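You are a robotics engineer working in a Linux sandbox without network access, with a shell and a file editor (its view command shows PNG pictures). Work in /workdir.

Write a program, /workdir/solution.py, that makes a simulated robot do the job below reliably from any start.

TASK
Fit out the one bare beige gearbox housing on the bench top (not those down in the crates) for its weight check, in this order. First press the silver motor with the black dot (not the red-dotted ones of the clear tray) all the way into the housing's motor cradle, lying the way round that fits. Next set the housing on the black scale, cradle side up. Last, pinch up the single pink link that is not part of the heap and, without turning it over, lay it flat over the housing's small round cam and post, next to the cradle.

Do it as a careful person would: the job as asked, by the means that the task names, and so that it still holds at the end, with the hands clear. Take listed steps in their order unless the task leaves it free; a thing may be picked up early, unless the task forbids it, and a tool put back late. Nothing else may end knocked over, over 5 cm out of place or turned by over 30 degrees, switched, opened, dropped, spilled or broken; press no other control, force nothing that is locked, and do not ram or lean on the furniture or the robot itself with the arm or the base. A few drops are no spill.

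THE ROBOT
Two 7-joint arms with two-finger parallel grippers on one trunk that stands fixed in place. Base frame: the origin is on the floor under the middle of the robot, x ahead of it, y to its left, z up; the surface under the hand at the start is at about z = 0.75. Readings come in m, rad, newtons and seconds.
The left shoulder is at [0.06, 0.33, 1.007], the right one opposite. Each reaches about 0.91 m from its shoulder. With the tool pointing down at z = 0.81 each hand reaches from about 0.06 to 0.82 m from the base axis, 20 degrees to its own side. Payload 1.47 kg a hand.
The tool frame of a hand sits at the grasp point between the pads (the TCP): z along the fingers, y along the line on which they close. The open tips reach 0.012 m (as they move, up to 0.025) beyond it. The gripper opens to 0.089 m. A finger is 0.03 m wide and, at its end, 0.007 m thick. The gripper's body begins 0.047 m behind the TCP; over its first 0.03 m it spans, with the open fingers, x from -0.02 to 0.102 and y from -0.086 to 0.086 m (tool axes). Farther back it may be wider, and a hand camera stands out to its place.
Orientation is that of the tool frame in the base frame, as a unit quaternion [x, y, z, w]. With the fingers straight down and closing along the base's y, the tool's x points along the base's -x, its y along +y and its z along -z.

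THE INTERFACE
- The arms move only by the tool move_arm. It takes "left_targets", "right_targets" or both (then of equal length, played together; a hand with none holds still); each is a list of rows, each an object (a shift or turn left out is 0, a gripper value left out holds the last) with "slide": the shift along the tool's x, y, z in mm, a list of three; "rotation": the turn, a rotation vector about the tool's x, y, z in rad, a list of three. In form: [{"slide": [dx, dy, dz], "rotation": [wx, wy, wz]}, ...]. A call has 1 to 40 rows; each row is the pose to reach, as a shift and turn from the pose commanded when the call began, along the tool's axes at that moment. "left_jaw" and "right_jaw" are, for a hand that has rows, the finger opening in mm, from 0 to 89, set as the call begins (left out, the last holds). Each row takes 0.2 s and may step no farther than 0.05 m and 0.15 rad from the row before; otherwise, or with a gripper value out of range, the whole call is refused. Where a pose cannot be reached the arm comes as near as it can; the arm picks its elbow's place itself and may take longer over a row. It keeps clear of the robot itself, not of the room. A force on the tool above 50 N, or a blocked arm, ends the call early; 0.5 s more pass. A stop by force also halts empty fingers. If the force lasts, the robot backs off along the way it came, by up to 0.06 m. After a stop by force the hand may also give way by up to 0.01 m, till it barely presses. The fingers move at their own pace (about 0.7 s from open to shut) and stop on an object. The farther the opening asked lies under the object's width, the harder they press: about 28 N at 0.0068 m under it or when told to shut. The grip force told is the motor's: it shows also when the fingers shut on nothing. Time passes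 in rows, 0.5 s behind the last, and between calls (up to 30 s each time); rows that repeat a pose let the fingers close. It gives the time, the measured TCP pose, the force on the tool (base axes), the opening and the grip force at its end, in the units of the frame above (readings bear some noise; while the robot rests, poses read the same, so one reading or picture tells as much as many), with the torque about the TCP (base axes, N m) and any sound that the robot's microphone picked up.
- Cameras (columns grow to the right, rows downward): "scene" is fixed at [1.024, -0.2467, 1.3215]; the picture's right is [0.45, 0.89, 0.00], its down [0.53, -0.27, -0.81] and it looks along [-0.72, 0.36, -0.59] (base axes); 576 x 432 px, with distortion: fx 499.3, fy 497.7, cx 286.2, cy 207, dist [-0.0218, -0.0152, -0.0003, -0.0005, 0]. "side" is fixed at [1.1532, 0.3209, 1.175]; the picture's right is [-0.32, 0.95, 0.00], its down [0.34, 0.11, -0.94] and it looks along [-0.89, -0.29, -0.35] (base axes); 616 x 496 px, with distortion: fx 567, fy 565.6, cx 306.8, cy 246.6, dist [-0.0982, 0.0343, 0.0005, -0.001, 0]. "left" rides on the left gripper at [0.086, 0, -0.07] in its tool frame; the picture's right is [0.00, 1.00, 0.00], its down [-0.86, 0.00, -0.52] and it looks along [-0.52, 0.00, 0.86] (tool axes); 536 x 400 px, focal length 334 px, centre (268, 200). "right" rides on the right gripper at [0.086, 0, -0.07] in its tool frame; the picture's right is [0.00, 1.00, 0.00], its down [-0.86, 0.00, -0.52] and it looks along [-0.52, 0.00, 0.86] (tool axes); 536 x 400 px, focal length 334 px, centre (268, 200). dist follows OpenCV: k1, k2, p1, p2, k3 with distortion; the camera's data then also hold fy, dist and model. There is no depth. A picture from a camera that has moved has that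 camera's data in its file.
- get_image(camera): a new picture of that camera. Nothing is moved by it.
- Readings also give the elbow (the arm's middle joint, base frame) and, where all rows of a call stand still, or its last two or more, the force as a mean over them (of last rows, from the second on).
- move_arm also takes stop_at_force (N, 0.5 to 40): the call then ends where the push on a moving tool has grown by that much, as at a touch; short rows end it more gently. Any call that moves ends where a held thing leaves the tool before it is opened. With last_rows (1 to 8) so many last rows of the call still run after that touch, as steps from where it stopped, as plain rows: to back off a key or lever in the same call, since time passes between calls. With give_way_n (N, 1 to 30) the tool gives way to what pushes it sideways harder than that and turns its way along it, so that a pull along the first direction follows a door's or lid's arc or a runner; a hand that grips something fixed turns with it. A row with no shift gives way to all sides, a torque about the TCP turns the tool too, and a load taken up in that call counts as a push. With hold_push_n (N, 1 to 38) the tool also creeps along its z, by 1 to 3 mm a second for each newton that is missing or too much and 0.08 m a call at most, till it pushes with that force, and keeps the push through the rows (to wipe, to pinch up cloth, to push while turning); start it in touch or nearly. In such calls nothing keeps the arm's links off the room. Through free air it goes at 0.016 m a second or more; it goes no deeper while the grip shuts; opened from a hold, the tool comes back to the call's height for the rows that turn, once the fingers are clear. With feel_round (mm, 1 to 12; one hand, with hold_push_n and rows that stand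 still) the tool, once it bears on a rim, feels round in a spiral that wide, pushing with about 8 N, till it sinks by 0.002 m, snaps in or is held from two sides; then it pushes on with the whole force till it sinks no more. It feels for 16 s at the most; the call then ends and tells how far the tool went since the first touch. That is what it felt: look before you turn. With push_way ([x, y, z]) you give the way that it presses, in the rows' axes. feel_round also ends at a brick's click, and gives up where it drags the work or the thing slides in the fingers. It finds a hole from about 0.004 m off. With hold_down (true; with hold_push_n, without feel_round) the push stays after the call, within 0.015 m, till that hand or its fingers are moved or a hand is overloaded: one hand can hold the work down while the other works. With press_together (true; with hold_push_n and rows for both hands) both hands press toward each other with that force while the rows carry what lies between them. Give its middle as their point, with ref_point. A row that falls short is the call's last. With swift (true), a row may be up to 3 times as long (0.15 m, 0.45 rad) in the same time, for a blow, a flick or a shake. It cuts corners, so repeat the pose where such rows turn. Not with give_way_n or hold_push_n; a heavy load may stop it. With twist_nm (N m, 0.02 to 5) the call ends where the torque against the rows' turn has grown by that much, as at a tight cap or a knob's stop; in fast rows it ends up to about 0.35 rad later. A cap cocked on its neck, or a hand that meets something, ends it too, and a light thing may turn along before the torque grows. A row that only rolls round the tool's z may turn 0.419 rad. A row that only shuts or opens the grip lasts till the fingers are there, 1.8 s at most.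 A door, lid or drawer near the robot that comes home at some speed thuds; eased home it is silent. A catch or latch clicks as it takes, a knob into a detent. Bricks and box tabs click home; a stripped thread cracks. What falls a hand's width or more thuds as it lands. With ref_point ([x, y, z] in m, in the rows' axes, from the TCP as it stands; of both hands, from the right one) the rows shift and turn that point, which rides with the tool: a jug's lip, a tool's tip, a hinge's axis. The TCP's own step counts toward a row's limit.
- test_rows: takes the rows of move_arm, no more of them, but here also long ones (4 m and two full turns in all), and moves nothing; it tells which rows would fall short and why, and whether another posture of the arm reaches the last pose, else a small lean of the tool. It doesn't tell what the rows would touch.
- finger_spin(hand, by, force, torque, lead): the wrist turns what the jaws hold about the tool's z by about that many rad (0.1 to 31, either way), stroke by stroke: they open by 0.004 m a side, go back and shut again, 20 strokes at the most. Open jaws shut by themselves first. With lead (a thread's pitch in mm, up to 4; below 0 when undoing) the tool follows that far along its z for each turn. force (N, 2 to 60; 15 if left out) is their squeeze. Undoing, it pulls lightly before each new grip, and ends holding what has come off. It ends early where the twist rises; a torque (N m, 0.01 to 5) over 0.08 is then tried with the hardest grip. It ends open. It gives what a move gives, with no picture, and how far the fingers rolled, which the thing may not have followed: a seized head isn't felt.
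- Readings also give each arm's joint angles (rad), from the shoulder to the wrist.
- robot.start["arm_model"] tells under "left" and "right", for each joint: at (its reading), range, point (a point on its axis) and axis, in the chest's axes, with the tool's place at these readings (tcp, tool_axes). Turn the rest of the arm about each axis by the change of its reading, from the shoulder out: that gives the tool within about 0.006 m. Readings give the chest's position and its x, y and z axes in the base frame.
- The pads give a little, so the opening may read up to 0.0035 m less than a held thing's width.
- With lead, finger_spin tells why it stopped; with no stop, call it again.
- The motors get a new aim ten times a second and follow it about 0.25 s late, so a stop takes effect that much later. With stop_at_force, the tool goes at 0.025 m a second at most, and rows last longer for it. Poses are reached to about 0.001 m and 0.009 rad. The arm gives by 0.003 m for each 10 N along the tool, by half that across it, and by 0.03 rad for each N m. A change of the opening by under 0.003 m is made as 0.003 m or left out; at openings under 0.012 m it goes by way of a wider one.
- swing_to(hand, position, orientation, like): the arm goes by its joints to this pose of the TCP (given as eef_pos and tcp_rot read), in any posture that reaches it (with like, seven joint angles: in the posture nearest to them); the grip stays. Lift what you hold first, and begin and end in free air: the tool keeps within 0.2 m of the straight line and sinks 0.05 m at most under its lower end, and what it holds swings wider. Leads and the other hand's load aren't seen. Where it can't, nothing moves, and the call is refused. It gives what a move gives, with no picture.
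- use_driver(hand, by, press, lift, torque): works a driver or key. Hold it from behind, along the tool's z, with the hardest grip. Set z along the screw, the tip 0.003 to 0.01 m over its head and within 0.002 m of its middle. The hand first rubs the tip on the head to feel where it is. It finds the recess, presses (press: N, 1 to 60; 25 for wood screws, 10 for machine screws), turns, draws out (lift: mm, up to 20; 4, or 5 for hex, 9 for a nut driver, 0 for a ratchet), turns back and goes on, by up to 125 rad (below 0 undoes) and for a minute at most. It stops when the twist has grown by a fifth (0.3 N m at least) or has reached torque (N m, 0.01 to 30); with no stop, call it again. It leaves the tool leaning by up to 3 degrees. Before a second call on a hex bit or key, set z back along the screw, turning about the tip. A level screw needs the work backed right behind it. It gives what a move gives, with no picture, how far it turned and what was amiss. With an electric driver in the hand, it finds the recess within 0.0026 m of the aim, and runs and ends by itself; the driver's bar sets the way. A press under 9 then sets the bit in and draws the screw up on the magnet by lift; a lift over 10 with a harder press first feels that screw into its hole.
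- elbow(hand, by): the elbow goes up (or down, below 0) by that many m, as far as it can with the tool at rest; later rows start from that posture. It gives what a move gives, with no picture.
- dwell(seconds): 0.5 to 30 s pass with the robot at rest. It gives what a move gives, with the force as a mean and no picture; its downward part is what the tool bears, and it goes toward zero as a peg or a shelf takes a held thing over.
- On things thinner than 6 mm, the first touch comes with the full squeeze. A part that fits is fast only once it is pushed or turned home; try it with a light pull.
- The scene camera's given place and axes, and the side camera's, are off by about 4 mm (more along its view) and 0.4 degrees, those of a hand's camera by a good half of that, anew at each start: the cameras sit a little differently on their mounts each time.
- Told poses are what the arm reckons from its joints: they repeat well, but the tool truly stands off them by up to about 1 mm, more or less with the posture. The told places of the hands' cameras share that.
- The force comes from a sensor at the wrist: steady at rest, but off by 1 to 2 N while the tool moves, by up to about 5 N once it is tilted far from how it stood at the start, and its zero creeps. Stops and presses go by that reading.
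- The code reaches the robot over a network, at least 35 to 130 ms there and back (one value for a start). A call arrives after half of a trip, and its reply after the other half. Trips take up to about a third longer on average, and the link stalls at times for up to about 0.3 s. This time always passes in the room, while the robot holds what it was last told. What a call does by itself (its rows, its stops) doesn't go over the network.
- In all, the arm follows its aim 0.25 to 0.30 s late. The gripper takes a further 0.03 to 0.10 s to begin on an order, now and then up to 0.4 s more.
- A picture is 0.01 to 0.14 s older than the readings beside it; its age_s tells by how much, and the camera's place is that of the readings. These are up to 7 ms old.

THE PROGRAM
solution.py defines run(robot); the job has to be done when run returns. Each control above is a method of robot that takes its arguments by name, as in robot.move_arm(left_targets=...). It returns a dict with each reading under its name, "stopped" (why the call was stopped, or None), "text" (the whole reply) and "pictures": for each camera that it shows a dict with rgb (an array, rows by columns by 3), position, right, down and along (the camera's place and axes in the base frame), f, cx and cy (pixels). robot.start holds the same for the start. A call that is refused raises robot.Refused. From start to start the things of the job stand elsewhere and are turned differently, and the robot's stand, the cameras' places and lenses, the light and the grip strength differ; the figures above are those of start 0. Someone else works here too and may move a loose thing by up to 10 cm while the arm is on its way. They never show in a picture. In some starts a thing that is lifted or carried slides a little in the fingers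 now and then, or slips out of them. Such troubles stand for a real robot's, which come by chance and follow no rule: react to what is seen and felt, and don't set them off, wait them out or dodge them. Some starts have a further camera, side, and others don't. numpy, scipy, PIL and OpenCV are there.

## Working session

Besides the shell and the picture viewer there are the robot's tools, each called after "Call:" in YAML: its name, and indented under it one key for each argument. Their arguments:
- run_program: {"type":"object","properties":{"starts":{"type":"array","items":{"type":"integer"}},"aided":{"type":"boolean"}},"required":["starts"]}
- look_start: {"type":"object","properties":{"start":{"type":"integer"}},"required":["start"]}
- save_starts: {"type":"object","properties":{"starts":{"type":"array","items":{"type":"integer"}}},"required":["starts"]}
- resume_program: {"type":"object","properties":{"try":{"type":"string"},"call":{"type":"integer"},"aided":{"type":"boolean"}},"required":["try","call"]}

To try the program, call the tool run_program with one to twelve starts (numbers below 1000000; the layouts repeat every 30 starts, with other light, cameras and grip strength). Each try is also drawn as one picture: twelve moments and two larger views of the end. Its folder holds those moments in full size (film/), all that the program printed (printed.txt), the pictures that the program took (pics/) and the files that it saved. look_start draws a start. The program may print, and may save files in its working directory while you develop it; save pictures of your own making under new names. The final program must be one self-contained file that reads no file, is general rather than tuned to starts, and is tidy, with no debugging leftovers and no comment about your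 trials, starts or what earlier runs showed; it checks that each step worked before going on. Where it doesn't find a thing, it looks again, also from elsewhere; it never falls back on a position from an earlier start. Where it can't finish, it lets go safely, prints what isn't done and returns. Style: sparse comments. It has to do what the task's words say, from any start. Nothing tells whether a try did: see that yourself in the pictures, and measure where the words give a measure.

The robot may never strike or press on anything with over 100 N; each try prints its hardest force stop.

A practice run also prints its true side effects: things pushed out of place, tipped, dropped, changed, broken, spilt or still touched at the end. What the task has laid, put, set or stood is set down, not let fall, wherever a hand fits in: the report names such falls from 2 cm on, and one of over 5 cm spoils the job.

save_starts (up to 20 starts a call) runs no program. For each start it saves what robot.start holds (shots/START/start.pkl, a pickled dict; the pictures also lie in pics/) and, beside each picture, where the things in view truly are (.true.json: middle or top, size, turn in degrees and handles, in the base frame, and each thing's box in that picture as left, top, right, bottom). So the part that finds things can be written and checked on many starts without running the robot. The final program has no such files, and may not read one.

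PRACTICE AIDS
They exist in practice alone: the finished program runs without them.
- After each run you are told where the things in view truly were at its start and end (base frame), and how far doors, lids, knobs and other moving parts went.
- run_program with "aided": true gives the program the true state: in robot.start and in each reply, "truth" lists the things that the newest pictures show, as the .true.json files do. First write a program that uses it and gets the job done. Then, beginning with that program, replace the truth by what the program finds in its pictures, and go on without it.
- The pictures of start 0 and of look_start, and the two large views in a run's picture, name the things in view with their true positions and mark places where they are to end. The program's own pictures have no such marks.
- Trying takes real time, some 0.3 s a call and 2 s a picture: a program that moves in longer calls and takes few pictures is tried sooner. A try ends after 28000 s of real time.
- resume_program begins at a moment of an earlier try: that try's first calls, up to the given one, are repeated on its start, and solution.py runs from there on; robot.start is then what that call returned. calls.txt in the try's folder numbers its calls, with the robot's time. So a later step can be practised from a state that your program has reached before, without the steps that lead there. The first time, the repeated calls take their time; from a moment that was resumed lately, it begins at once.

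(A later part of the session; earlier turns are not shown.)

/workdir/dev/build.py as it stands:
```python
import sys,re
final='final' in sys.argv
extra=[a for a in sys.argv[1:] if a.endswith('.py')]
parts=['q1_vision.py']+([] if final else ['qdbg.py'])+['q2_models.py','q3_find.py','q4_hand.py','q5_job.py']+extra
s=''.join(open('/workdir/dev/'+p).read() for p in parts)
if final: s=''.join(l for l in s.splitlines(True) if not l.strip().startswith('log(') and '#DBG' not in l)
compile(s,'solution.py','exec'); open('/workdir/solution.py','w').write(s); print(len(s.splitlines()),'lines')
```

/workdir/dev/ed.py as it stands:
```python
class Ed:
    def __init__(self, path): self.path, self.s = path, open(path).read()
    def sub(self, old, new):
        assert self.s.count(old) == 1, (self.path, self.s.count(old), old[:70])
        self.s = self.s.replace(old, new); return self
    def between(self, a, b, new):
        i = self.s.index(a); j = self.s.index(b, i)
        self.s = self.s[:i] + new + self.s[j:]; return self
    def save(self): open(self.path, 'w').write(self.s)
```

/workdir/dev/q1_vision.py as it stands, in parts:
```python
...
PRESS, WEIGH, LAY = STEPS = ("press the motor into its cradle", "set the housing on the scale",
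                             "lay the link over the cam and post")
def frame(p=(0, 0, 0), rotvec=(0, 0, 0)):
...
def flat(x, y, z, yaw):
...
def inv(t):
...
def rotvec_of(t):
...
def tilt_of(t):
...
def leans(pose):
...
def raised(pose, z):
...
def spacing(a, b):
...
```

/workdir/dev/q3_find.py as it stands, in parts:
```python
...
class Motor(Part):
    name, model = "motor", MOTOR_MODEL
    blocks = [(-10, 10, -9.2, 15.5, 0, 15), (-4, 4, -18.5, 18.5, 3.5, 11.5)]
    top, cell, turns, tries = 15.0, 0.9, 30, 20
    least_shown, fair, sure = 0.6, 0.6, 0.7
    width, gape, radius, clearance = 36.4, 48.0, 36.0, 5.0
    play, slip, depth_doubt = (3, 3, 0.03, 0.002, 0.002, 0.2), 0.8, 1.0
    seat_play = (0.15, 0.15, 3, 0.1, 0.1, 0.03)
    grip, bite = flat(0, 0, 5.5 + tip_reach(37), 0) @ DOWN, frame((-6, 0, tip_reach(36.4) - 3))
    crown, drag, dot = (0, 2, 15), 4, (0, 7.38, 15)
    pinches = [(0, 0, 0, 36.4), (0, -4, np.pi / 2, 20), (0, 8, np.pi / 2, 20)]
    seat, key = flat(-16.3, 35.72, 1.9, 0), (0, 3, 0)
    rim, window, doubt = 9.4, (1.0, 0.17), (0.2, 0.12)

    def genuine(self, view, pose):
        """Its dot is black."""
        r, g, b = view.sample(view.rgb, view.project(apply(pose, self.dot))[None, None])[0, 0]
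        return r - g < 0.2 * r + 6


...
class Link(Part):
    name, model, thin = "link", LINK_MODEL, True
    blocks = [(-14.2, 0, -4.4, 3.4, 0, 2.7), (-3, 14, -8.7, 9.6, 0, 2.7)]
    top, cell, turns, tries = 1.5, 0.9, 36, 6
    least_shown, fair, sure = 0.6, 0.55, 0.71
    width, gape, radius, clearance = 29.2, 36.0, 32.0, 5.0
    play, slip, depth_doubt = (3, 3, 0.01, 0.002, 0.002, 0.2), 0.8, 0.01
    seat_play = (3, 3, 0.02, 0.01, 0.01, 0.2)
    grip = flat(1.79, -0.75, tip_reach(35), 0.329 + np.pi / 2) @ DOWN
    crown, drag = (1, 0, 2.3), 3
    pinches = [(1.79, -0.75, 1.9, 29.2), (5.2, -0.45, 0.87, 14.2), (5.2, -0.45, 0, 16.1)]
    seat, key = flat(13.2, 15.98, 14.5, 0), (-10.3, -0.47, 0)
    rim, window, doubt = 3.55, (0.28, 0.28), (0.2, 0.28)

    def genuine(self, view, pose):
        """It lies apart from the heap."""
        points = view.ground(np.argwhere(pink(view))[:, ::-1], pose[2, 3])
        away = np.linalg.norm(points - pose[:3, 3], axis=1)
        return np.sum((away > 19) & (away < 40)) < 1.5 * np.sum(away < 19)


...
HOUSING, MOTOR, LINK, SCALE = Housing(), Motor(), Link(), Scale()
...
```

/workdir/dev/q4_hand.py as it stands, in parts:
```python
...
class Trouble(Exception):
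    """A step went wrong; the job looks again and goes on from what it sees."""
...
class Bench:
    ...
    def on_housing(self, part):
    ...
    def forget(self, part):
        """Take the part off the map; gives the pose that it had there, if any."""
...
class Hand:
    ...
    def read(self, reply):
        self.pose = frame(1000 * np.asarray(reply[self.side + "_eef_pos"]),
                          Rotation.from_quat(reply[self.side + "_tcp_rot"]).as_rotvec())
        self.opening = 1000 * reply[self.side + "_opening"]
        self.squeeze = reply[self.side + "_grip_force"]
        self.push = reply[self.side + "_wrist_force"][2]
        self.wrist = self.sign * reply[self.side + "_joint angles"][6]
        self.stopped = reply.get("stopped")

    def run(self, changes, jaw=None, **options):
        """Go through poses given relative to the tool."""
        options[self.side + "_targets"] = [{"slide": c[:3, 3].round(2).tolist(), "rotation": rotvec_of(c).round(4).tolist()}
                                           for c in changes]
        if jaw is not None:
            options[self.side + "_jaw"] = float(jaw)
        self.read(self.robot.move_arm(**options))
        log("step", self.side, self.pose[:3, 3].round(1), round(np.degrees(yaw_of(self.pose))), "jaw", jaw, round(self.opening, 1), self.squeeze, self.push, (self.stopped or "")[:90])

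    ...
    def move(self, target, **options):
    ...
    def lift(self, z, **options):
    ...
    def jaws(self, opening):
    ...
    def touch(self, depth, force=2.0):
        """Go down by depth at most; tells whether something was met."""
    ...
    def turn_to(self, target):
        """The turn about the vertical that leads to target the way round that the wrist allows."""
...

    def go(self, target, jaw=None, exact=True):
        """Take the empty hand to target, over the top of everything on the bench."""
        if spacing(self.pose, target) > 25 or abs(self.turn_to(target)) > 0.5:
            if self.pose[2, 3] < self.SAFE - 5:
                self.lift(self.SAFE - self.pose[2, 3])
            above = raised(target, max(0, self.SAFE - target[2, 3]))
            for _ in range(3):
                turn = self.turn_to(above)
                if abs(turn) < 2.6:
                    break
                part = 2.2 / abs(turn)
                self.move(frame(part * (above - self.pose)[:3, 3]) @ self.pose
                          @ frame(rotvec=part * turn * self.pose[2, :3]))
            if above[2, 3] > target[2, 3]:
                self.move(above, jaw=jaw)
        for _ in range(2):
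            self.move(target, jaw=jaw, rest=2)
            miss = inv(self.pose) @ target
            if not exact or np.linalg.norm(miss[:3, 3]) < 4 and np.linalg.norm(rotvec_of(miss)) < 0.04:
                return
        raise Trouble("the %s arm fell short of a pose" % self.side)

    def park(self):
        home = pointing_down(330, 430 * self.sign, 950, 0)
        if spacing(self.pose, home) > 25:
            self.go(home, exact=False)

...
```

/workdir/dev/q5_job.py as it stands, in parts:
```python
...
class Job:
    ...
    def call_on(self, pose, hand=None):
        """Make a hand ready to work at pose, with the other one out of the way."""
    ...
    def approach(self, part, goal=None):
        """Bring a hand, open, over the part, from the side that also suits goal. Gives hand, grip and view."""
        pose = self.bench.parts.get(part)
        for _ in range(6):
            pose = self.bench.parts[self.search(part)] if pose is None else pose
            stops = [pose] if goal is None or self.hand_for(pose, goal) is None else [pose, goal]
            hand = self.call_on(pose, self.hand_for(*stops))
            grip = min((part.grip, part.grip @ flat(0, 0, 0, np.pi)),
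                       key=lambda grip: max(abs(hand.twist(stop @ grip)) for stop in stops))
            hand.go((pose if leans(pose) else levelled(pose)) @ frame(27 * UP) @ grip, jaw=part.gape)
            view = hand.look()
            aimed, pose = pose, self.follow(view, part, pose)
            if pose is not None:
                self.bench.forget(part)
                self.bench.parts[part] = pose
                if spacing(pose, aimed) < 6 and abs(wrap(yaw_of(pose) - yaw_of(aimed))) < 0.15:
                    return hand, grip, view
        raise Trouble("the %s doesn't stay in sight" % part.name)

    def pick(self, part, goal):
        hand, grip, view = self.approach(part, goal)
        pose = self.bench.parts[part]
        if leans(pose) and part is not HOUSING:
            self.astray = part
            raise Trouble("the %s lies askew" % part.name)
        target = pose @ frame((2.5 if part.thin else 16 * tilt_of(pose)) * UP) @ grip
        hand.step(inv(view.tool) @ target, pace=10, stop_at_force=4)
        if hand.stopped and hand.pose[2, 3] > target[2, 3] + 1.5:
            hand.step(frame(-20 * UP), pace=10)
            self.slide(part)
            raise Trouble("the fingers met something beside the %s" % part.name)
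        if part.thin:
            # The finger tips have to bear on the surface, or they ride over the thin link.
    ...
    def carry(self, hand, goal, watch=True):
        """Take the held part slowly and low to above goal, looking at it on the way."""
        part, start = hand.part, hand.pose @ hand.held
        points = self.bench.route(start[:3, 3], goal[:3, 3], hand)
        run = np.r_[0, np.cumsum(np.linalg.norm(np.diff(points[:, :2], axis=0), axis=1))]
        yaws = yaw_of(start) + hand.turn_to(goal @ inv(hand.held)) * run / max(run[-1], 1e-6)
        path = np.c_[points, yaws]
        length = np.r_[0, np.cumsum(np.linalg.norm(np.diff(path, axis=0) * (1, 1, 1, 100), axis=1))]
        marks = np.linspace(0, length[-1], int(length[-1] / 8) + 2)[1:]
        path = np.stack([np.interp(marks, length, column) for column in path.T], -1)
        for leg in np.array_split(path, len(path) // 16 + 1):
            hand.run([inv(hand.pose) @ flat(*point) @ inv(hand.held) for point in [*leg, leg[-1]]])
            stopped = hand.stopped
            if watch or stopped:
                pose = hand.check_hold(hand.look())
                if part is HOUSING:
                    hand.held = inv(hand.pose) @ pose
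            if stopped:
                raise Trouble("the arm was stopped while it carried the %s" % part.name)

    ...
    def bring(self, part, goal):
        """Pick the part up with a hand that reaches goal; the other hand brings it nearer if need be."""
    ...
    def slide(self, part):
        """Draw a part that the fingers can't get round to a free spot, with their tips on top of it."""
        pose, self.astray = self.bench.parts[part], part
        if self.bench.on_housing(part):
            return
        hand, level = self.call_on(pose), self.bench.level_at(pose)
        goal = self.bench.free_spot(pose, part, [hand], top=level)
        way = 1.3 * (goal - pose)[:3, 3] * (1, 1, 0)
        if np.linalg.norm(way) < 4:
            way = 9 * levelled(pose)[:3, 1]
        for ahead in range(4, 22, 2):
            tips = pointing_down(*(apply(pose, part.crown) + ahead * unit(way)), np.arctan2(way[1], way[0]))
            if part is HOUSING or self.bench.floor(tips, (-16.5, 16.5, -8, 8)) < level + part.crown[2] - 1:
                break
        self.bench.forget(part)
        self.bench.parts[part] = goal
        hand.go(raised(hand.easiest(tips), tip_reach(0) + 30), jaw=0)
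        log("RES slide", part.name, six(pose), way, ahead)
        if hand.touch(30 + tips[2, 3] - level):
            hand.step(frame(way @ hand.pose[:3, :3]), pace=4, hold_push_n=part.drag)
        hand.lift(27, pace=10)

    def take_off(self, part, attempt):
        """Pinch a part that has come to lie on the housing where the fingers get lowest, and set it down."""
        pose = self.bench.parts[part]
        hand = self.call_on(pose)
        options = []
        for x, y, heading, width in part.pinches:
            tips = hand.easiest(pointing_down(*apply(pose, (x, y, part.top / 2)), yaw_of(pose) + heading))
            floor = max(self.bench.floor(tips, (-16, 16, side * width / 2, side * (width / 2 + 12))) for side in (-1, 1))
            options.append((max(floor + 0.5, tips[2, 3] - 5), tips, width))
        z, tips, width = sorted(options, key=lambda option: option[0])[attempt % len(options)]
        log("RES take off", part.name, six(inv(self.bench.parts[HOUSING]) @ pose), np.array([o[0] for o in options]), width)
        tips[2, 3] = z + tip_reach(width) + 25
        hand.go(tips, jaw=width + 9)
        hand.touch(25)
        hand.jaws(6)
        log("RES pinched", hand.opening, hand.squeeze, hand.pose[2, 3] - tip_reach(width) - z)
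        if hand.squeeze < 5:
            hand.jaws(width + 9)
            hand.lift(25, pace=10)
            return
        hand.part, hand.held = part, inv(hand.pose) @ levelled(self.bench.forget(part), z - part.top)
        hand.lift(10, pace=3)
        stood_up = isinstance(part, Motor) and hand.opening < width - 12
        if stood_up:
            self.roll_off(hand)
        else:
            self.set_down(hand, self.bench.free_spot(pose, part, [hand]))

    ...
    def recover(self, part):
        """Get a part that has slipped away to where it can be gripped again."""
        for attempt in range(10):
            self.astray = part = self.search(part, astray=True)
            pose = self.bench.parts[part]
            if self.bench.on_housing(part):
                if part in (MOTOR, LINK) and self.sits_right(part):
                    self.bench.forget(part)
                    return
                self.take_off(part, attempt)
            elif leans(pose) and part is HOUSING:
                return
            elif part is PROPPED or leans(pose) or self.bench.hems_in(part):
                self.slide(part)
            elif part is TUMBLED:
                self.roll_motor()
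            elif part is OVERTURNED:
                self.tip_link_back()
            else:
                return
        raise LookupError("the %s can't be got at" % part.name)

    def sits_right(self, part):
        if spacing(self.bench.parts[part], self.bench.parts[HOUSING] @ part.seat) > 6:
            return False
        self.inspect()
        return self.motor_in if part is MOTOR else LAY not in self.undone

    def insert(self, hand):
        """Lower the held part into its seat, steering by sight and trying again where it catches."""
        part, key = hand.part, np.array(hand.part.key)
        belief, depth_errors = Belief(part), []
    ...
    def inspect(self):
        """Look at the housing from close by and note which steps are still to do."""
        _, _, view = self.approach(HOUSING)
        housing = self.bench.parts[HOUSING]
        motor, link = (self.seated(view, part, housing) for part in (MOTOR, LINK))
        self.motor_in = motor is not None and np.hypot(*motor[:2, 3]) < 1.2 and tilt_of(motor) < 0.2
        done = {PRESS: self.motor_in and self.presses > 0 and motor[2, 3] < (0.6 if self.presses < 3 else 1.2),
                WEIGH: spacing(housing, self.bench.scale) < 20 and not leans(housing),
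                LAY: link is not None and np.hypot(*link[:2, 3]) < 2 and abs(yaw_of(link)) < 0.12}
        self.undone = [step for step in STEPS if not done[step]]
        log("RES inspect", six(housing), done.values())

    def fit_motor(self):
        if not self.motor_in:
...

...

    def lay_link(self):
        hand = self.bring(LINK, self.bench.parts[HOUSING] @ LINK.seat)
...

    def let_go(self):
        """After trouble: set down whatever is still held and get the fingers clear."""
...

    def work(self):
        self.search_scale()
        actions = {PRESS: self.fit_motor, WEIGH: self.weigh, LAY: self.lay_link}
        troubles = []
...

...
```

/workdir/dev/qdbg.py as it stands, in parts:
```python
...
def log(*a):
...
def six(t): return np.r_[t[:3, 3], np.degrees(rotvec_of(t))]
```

```bash
cd /workdir/dev; cat > /tmp/e.py <<'EOF'
from ed import Ed
e = Ed('q4_hand.py')
e.sub('''        self.wrist = self.sign * reply[self.side + "_joint angles"][6]
''', '''        joints = reply[self.side + "_joint angles"]
        self.wrist, self.flipped = self.sign * joints[6], joints[5] < 0.2
''')
e.sub('''self.squeeze, self.push, (self.stopped or "")[:90])''', '''self.squeeze, self.push, (self.stopped or "")[:90], self.joints)''')
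e.sub('''        self.stopped = reply.get("stopped")
''', '''        self.stopped = reply.get("stopped")
        self.joints = np.array(joints) #DBG
''')
e.between('''    def go(self, target''', '''    def park(self)''', '''    def is_at(self, target):
        miss = inv(self.pose) @ target
        return np.linalg.norm(miss[:3, 3]) < 4 and np.linalg.norm(rotvec_of(miss)) < 0.04

    def unwind(self):
        """Swing the arm back to its usual posture, with the elbow up."""
        self.lift(max(0.0, 950 - self.pose[2, 3]))
        self.read(self.robot.swing_to(hand=self.side, position=[0.42, 0.33 * self.sign, 0.97],
                                      orientation=[1, 0, 0, 0], like=[0, 0, 0, 2, 0, 1.2, 0]))
        log("RES unwound", self.side, six(self.pose), self.joints)

    def travel(self, target, jaw):
        if spacing(self.pose, target) > 25 or abs(self.turn_to(target)) > 0.5:
            if self.pose[2, 3] < self.SAFE - 5:
                self.lift(self.SAFE - self.pose[2, 3])
            above = raised(target, max(0, self.SAFE - target[2, 3]))
            for _ in range(3):
                turn = self.turn_to(above)
                if abs(turn) < 2.6:
                    break
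                part = 2.2 / abs(turn)
                self.move(frame(part * (above - self.pose)[:3, 3]) @ self.pose
                          @ frame(rotvec=part * turn * self.pose[2, :3]))
            if above[2, 3] > target[2, 3]:
                self.move(above, jaw=jaw)
        self.move(target, jaw=jaw, rest=2)

    def go(self, target, jaw=None, exact=True):
        """Take the empty hand to target, over the top of everything on the bench."""
        for attempt in range(3):
            if self.flipped or attempt == 2:
                self.unwind()
            self.travel(target, jaw)
            if not exact or self.is_at(target):
                return
        raise Trouble("the %s arm fell short of a pose" % self.side)

''')
e.save()

e = Ed('q5_job.py')
e.sub('''            stopped = hand.stopped
            if watch or stopped:''', '''            stopped = hand.stopped or not hand.is_at(flat(*leg[-1]) @ inv(hand.held))
            if watch or stopped:''')
e.sub('''        raise Trouble("the %s doesn't stay in sight" % part.name)''', '''        self.astray = part
        raise Trouble("the %s doesn't stay in sight" % part.name)''')
e.sub('''        if leans(pose) and part is not HOUSING:
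            self.astray = part''', '''        if part is not HOUSING and (leans(pose) or self.bench.on_housing(part)):
            self.astray = part''')
e.sub('''        pose, self.astray = self.bench.parts[part], part
        if self.bench.on_housing(part):
            return
''', '''        pose, self.astray = self.bench.parts[part], part
''')
e.sub('''sorted(options, key=lambda option: option[0])[attempt % len(options)]''', '''sorted(options, key=lambda option: option[0])[(0, 0, 1, 0, -1)[attempt % 5]]''')
e.sub('''                if part in (MOTOR, LINK) and self.sits_right(part):
                    self.bench.forget(part)
                    return
''', '''                if part in (MOTOR, LINK) and self.sits_right(part):
                    return
''')
e.sub('''        self.inspect()
        return self.motor_in if part is MOTOR else LAY not in self.undone
''', '''        self.inspect()
        right = self.motor_in if part is MOTOR else LAY not in self.undone
        if right:
            self.bench.forget(part)
        return right
''')
e.sub('''motor is not None and np.hypot(*motor[:2, 3]) < 1.2 and tilt_of(motor) < 0.2''', '''motor is not None and motor[2, 3] < 3.5 and tilt_of(motor) < 0.2''')
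e.between('''    def fit_motor(self):''', '''        housing = self.bench.parts[HOUSING]
        hand = self.call_on(housing)''', '''    def put_in(self, part):
        """Fetch the part, lower it into its seat and see that it stays there."""
        hand = self.bring(part, self.bench.parts[HOUSING] @ part.seat)
        self.carry(hand, self.bench.parts[HOUSING] @ part.seat)
        self.insert(hand)
        hand.touch(part.sink)
        hand.jaws(part.width + 5.5)
        hand.part, self.bench.parts[part] = None, self.bench.parts[HOUSING] @ part.seat
        hand.lift(20, pace=10)
        self.astray = part
        if not self.sits_right(part):
            raise Trouble("the %s doesn't sit right" % part.name)
        self.astray = None

    def fit_motor(self):
        if not self.motor_in:
            self.presses = 0
            self.put_in(MOTOR)
        if self.presses > 4:
            raise LookupError("the motor doesn't go home")
''')
e.between('''    def lay_link(self):''', '''    def let_go''', '')
e.sub('''LAY: self.lay_link}''', '''LAY: lambda: self.put_in(LINK)}''')
e.sub('''                self.inspect()
                if not self.undone:
                    return
                actions[self.undone[0]]()
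''', '''                self.inspect()
                if self.undone:
                    actions[self.undone[0]]()
                if not self.undone:
                    return
''')
e.save()
e = Ed('q3_find.py')
e.sub('rim, window, doubt = 9.4, (1.0, 0.17), (0.2, 0.12)', 'rim, sink, window, doubt = 9.4, 3, (1.0, 0.17), (0.2, 0.12)')
e.sub('rim, window, doubt = 3.55, (0.28, 0.28), (0.2, 0.28)', 'rim, sink, window, doubt = 3.55, 5, (0.28, 0.28), (0.2, 0.28)')
e.save()
EOF
python - <<'EOF'
import sys; sys.path.insert(0,'/workdir/dev'); exec(open('/tmp/e.py').read())
EOF
python build.py
```

```text
1411 lines
```

Call:
resume_program:
  try: "032_start16"
  call: 240
  aided: true

```text
start 16: the program ran to its end; ended at 511 s after 152 calls; force stops 0; side effects: none; picture: runs/034_start16/film.png
truly, at the start (base frame, m): bare housing middle [0.318, 0.12, 0.761], turned 56.0 degrees; parts scale pan top [0.577, -0.17, 0.768], turned 90.0 degrees; crank link middle [0.395, -0.132, 0.752], turned -164.0 degrees; cam and post top [0.313, 0.141, 0.765], turned 56.0 degrees; parts scale middle [0.595, -0.17, 0.759], turned 90.0 degrees; rubber stamp middle [0.65, -0.32, 0.789], turned -180.0 degrees; reject dish middle [0.54, 0.035, 0.762], turned 90.0 degrees; ink pad middle [0.575, -0.425, 0.758], turned 90.0 degrees; black-dotted motor middle [0.443, -0.02, 0.757], turned 90.0 degrees; marker pen middle [0.61, 0.03, 0.759], turned 102.0 degrees; parts scale tare button middle [0.681, -0.115, 0.769], slid to -0.0 (shut 0.0, open 0.002); contact arm middle [0.806, -0.2, 0.826], turned to 100.0 degrees (shut -4.0, open 100.0); toy motor middle [0.725, 0.082, 0.772], turned 92.0 degrees; toy motor middle [0.725, 0.056, 0.772], turned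 91.0 degrees; toy motor middle [0.726, 0.032, 0.772], turned 93.0 degrees; toy motor middle [0.727, 0.007, 0.772], turned 92.0 degrees
truly, at the end (base frame, m): bare housing middle [0.577, -0.169, 0.779], turned 180.0 degrees; parts scale pan top [0.577, -0.17, 0.768], turned 90.0 degrees; crank link middle [0.563, -0.186, 0.785], turned 180.0 degrees; cam and post top [0.562, -0.185, 0.783], turned 180.0 degrees; black-dotted motor middle [0.593, -0.205, 0.777], turned 180.0 degrees; parts scale middle [0.595, -0.17, 0.759], turned 90.0 degrees; parts scale tare button middle [0.681, -0.115, 0.769], slid to -0.0 (shut 0.0, open 0.002); rubber stamp middle [0.65, -0.32, 0.789], turned -180.0 degrees; piece counter middle [0.75, -0.085, 0.759], turned 90.0 degrees; contact arm middle [0.806, -0.2, 0.826], turned to 100.0 degrees (shut -4.0, open 100.0); count key middle [0.768, -0.094, 0.768], slid to -0.0 (shut 0.0, open 0.002); marker pen middle [0.61, 0.03, 0.759], turned 102.0 degrees; reject dish middle [0.54, 0.035, 0.762], turned 90.0 degrees; zero key middle [0.768, -0.07, 0.768], slid to -0.0 (shut 0.0, open 0.002); toy motor middle [0.727, 0.007, 0.772], turned 92.0 degrees; toy motor middle [0.726, 0.032, 0.772], turned 93.0 degrees
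truly, parts that move: parts scale tare button slides from 0 (shut) to 2 (open) mm: -0 at the start, -0 to -0 on the way, -0 at the end; contact arm turns from -4 (shut) to 100 (open) degrees: 100 at the start, 100 to 100 on the way, 100 at the end; count key slides from 0 (shut) to 2 (open) mm: -0 at the start, -0 to -0 on the way, -0 at the end; zero key slides from 0 (shut) to 2 (open) mm: -0 at the start, -0 to -0 on the way, -0 at the end
```

```bash
cd /workdir/dev; grep -B3 -A4 "unwound" /workdir/runs/034_start16/log.txt | cut -c1-170; grep "^step" /workdir/runs/034_start16/log.txt | awk -F'[' '{print $NF}' | tr -d ']' | awk '{if(min==""||$6<min)min=$6; if($6>max)max=$6} END{print "j6",min,max}'; grep "^step" /workdir/runs/034_start16/log.txt | awk 'NR%5==0' | cut -c1-150
```

```text
step right [ 505.1 -104.5  848.4] 69 jaw None 68.30 0.10 -0.30  [-0.2   1.42  1.64  1.47  1.71 -1.65 -3.06]
RES unwound right [ 420.1  -330.3   970.   -179.89   -0.     -0.  ] [-0.01 -0.37  0.    2.4   0.    1.11 -0.  ]
step right [ 379.9 -249.8  874.3] 90 jaw None 68.30 0.00 -0.20  [ 0.34 -0.34 -0.09  2.67 -0.04  0.81 -1.3 ]
step right [ 379.5 -249.6  825.6] 90 jaw None 68.30 0.10 -0.30  [ 0.34 -0.21 -0.1   2.72 -0.04  0.63 -1.28]
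step right [ 379.5 -249.7  825.6] 90 jaw 89 88.80 0.20 -0.40  [ 0.34 -0.21 -0.1   2.72 -0.04  0.63 -1.28]
look 1 right
j6 -1.65 2.02
step right [ 379.5 -249.7  825.6] 90 jaw 20 19.50 0.10 -0.30  [ 0.34 -0.21 -0.1   2.72 -0.04  0.63 -1.28]
step left [380.3 250.4 874.7] -90 jaw None 68.00 0.00 0.30  [ 1.77 -1.52 -1.2   2.54 -1.23  1.74 -0.36]
step left [364.4 149.3 984.9] 0 jaw 89 88.40 0.10 -0.50  [ 1.83 -1.15 -0.79  2.67 -1.25  1.48  1.54]
step right [ 505.9 -104.7  874.9] 69 jaw None 67.70 0.00 0.10  [ 0.35  0.21  0.13  2.06 -0.03  0.87 -0.72]
step right [ 509.5 -150.9  809.7] -21 jaw None 7.60 0.10 32.00  [ 0.4   0.28 -0.02  2.19  0.01  0.66  0.73]
step right [ 506.1 -104.9  874.1] 69 jaw None 67.70 0.00 -0.10  [ 0.32  0.21  0.16  2.06 -0.05  0.87 -0.7 ]
step right [ 506.8 -104.4  793.5] 69 jaw 43.00 52.10 21.00 0.10  [ 0.32  0.37  0.15  2.12 -0.09  0.67 -0.67]
step right [ 580.3 -162.5  821.5] 90 jaw 68.00 68.30 0.10 -0.30  [ 0.18  0.44  0.14  1.91 -0.08  0.8  -1.21]
step right [363.8 -80.  984. ] 0 jaw 89 88.80 0.20 -0.50  [ 0.01 -0.74  0.81  2.64  0.23  0.66  0.61]
step right [ 392.5 -130.7  774.6] -55 jaw None 36.00 0.20 2.90  [-0.52  0.24  1.    2.53 -0.42  0.51  1.81]
step right [ 562.5 -184.   813.1] -71 jaw None 29.00 20.50 -0.40  [-0.41  0.49  0.74  2.02 -0.5   0.78  1.88]
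step right [ 562.1 -184.5  811.4] -71 jaw None 29.00 21.00 0.10  [-0.4   0.5   0.74  2.   -0.5   0.8   1.87]
step right [ 562.8 -183.8  812.3] -71 jaw None 29.00 20.80 -0.20  [-0.45  0.51  0.78  2.02 -0.49  0.79  1.86]
step right [ 562.1 -183.7  811.6] -71 jaw None 29.00 20.80 0.00  [-0.41  0.53  0.76  1.97 -0.5   0.86  1.88]
step right [ 562.1 -184.2  812.6] -71 jaw None 29.00 20.70 -0.10  [-0.45  0.52  0.78  2.   -0.47  0.81  1.84]
step right [ 562.  -183.9  812.5] -71 jaw None 29.00 20.40 0.30  [-0.43  0.52  0.76  2.   -0.48  0.82  1.86]
step right [ 561.7 -182.9  810.9] -71 jaw None 29.00 20.90 0.00  [-0.39  0.53  0.74  1.97 -0.49  0.86  1.87]
step right [ 561.  -182.6  874.6] -72 jaw None 34.30 0.10 -0.50  [-0.44  0.41  0.81  1.92 -0.36  0.99  1.79]
```

```bash
cd /workdir/dev; sed -i 's/joints\[5\] < 0.2/joints[5] < 0/' q4_hand.py; python build.py
```

```text
1411 lines
```

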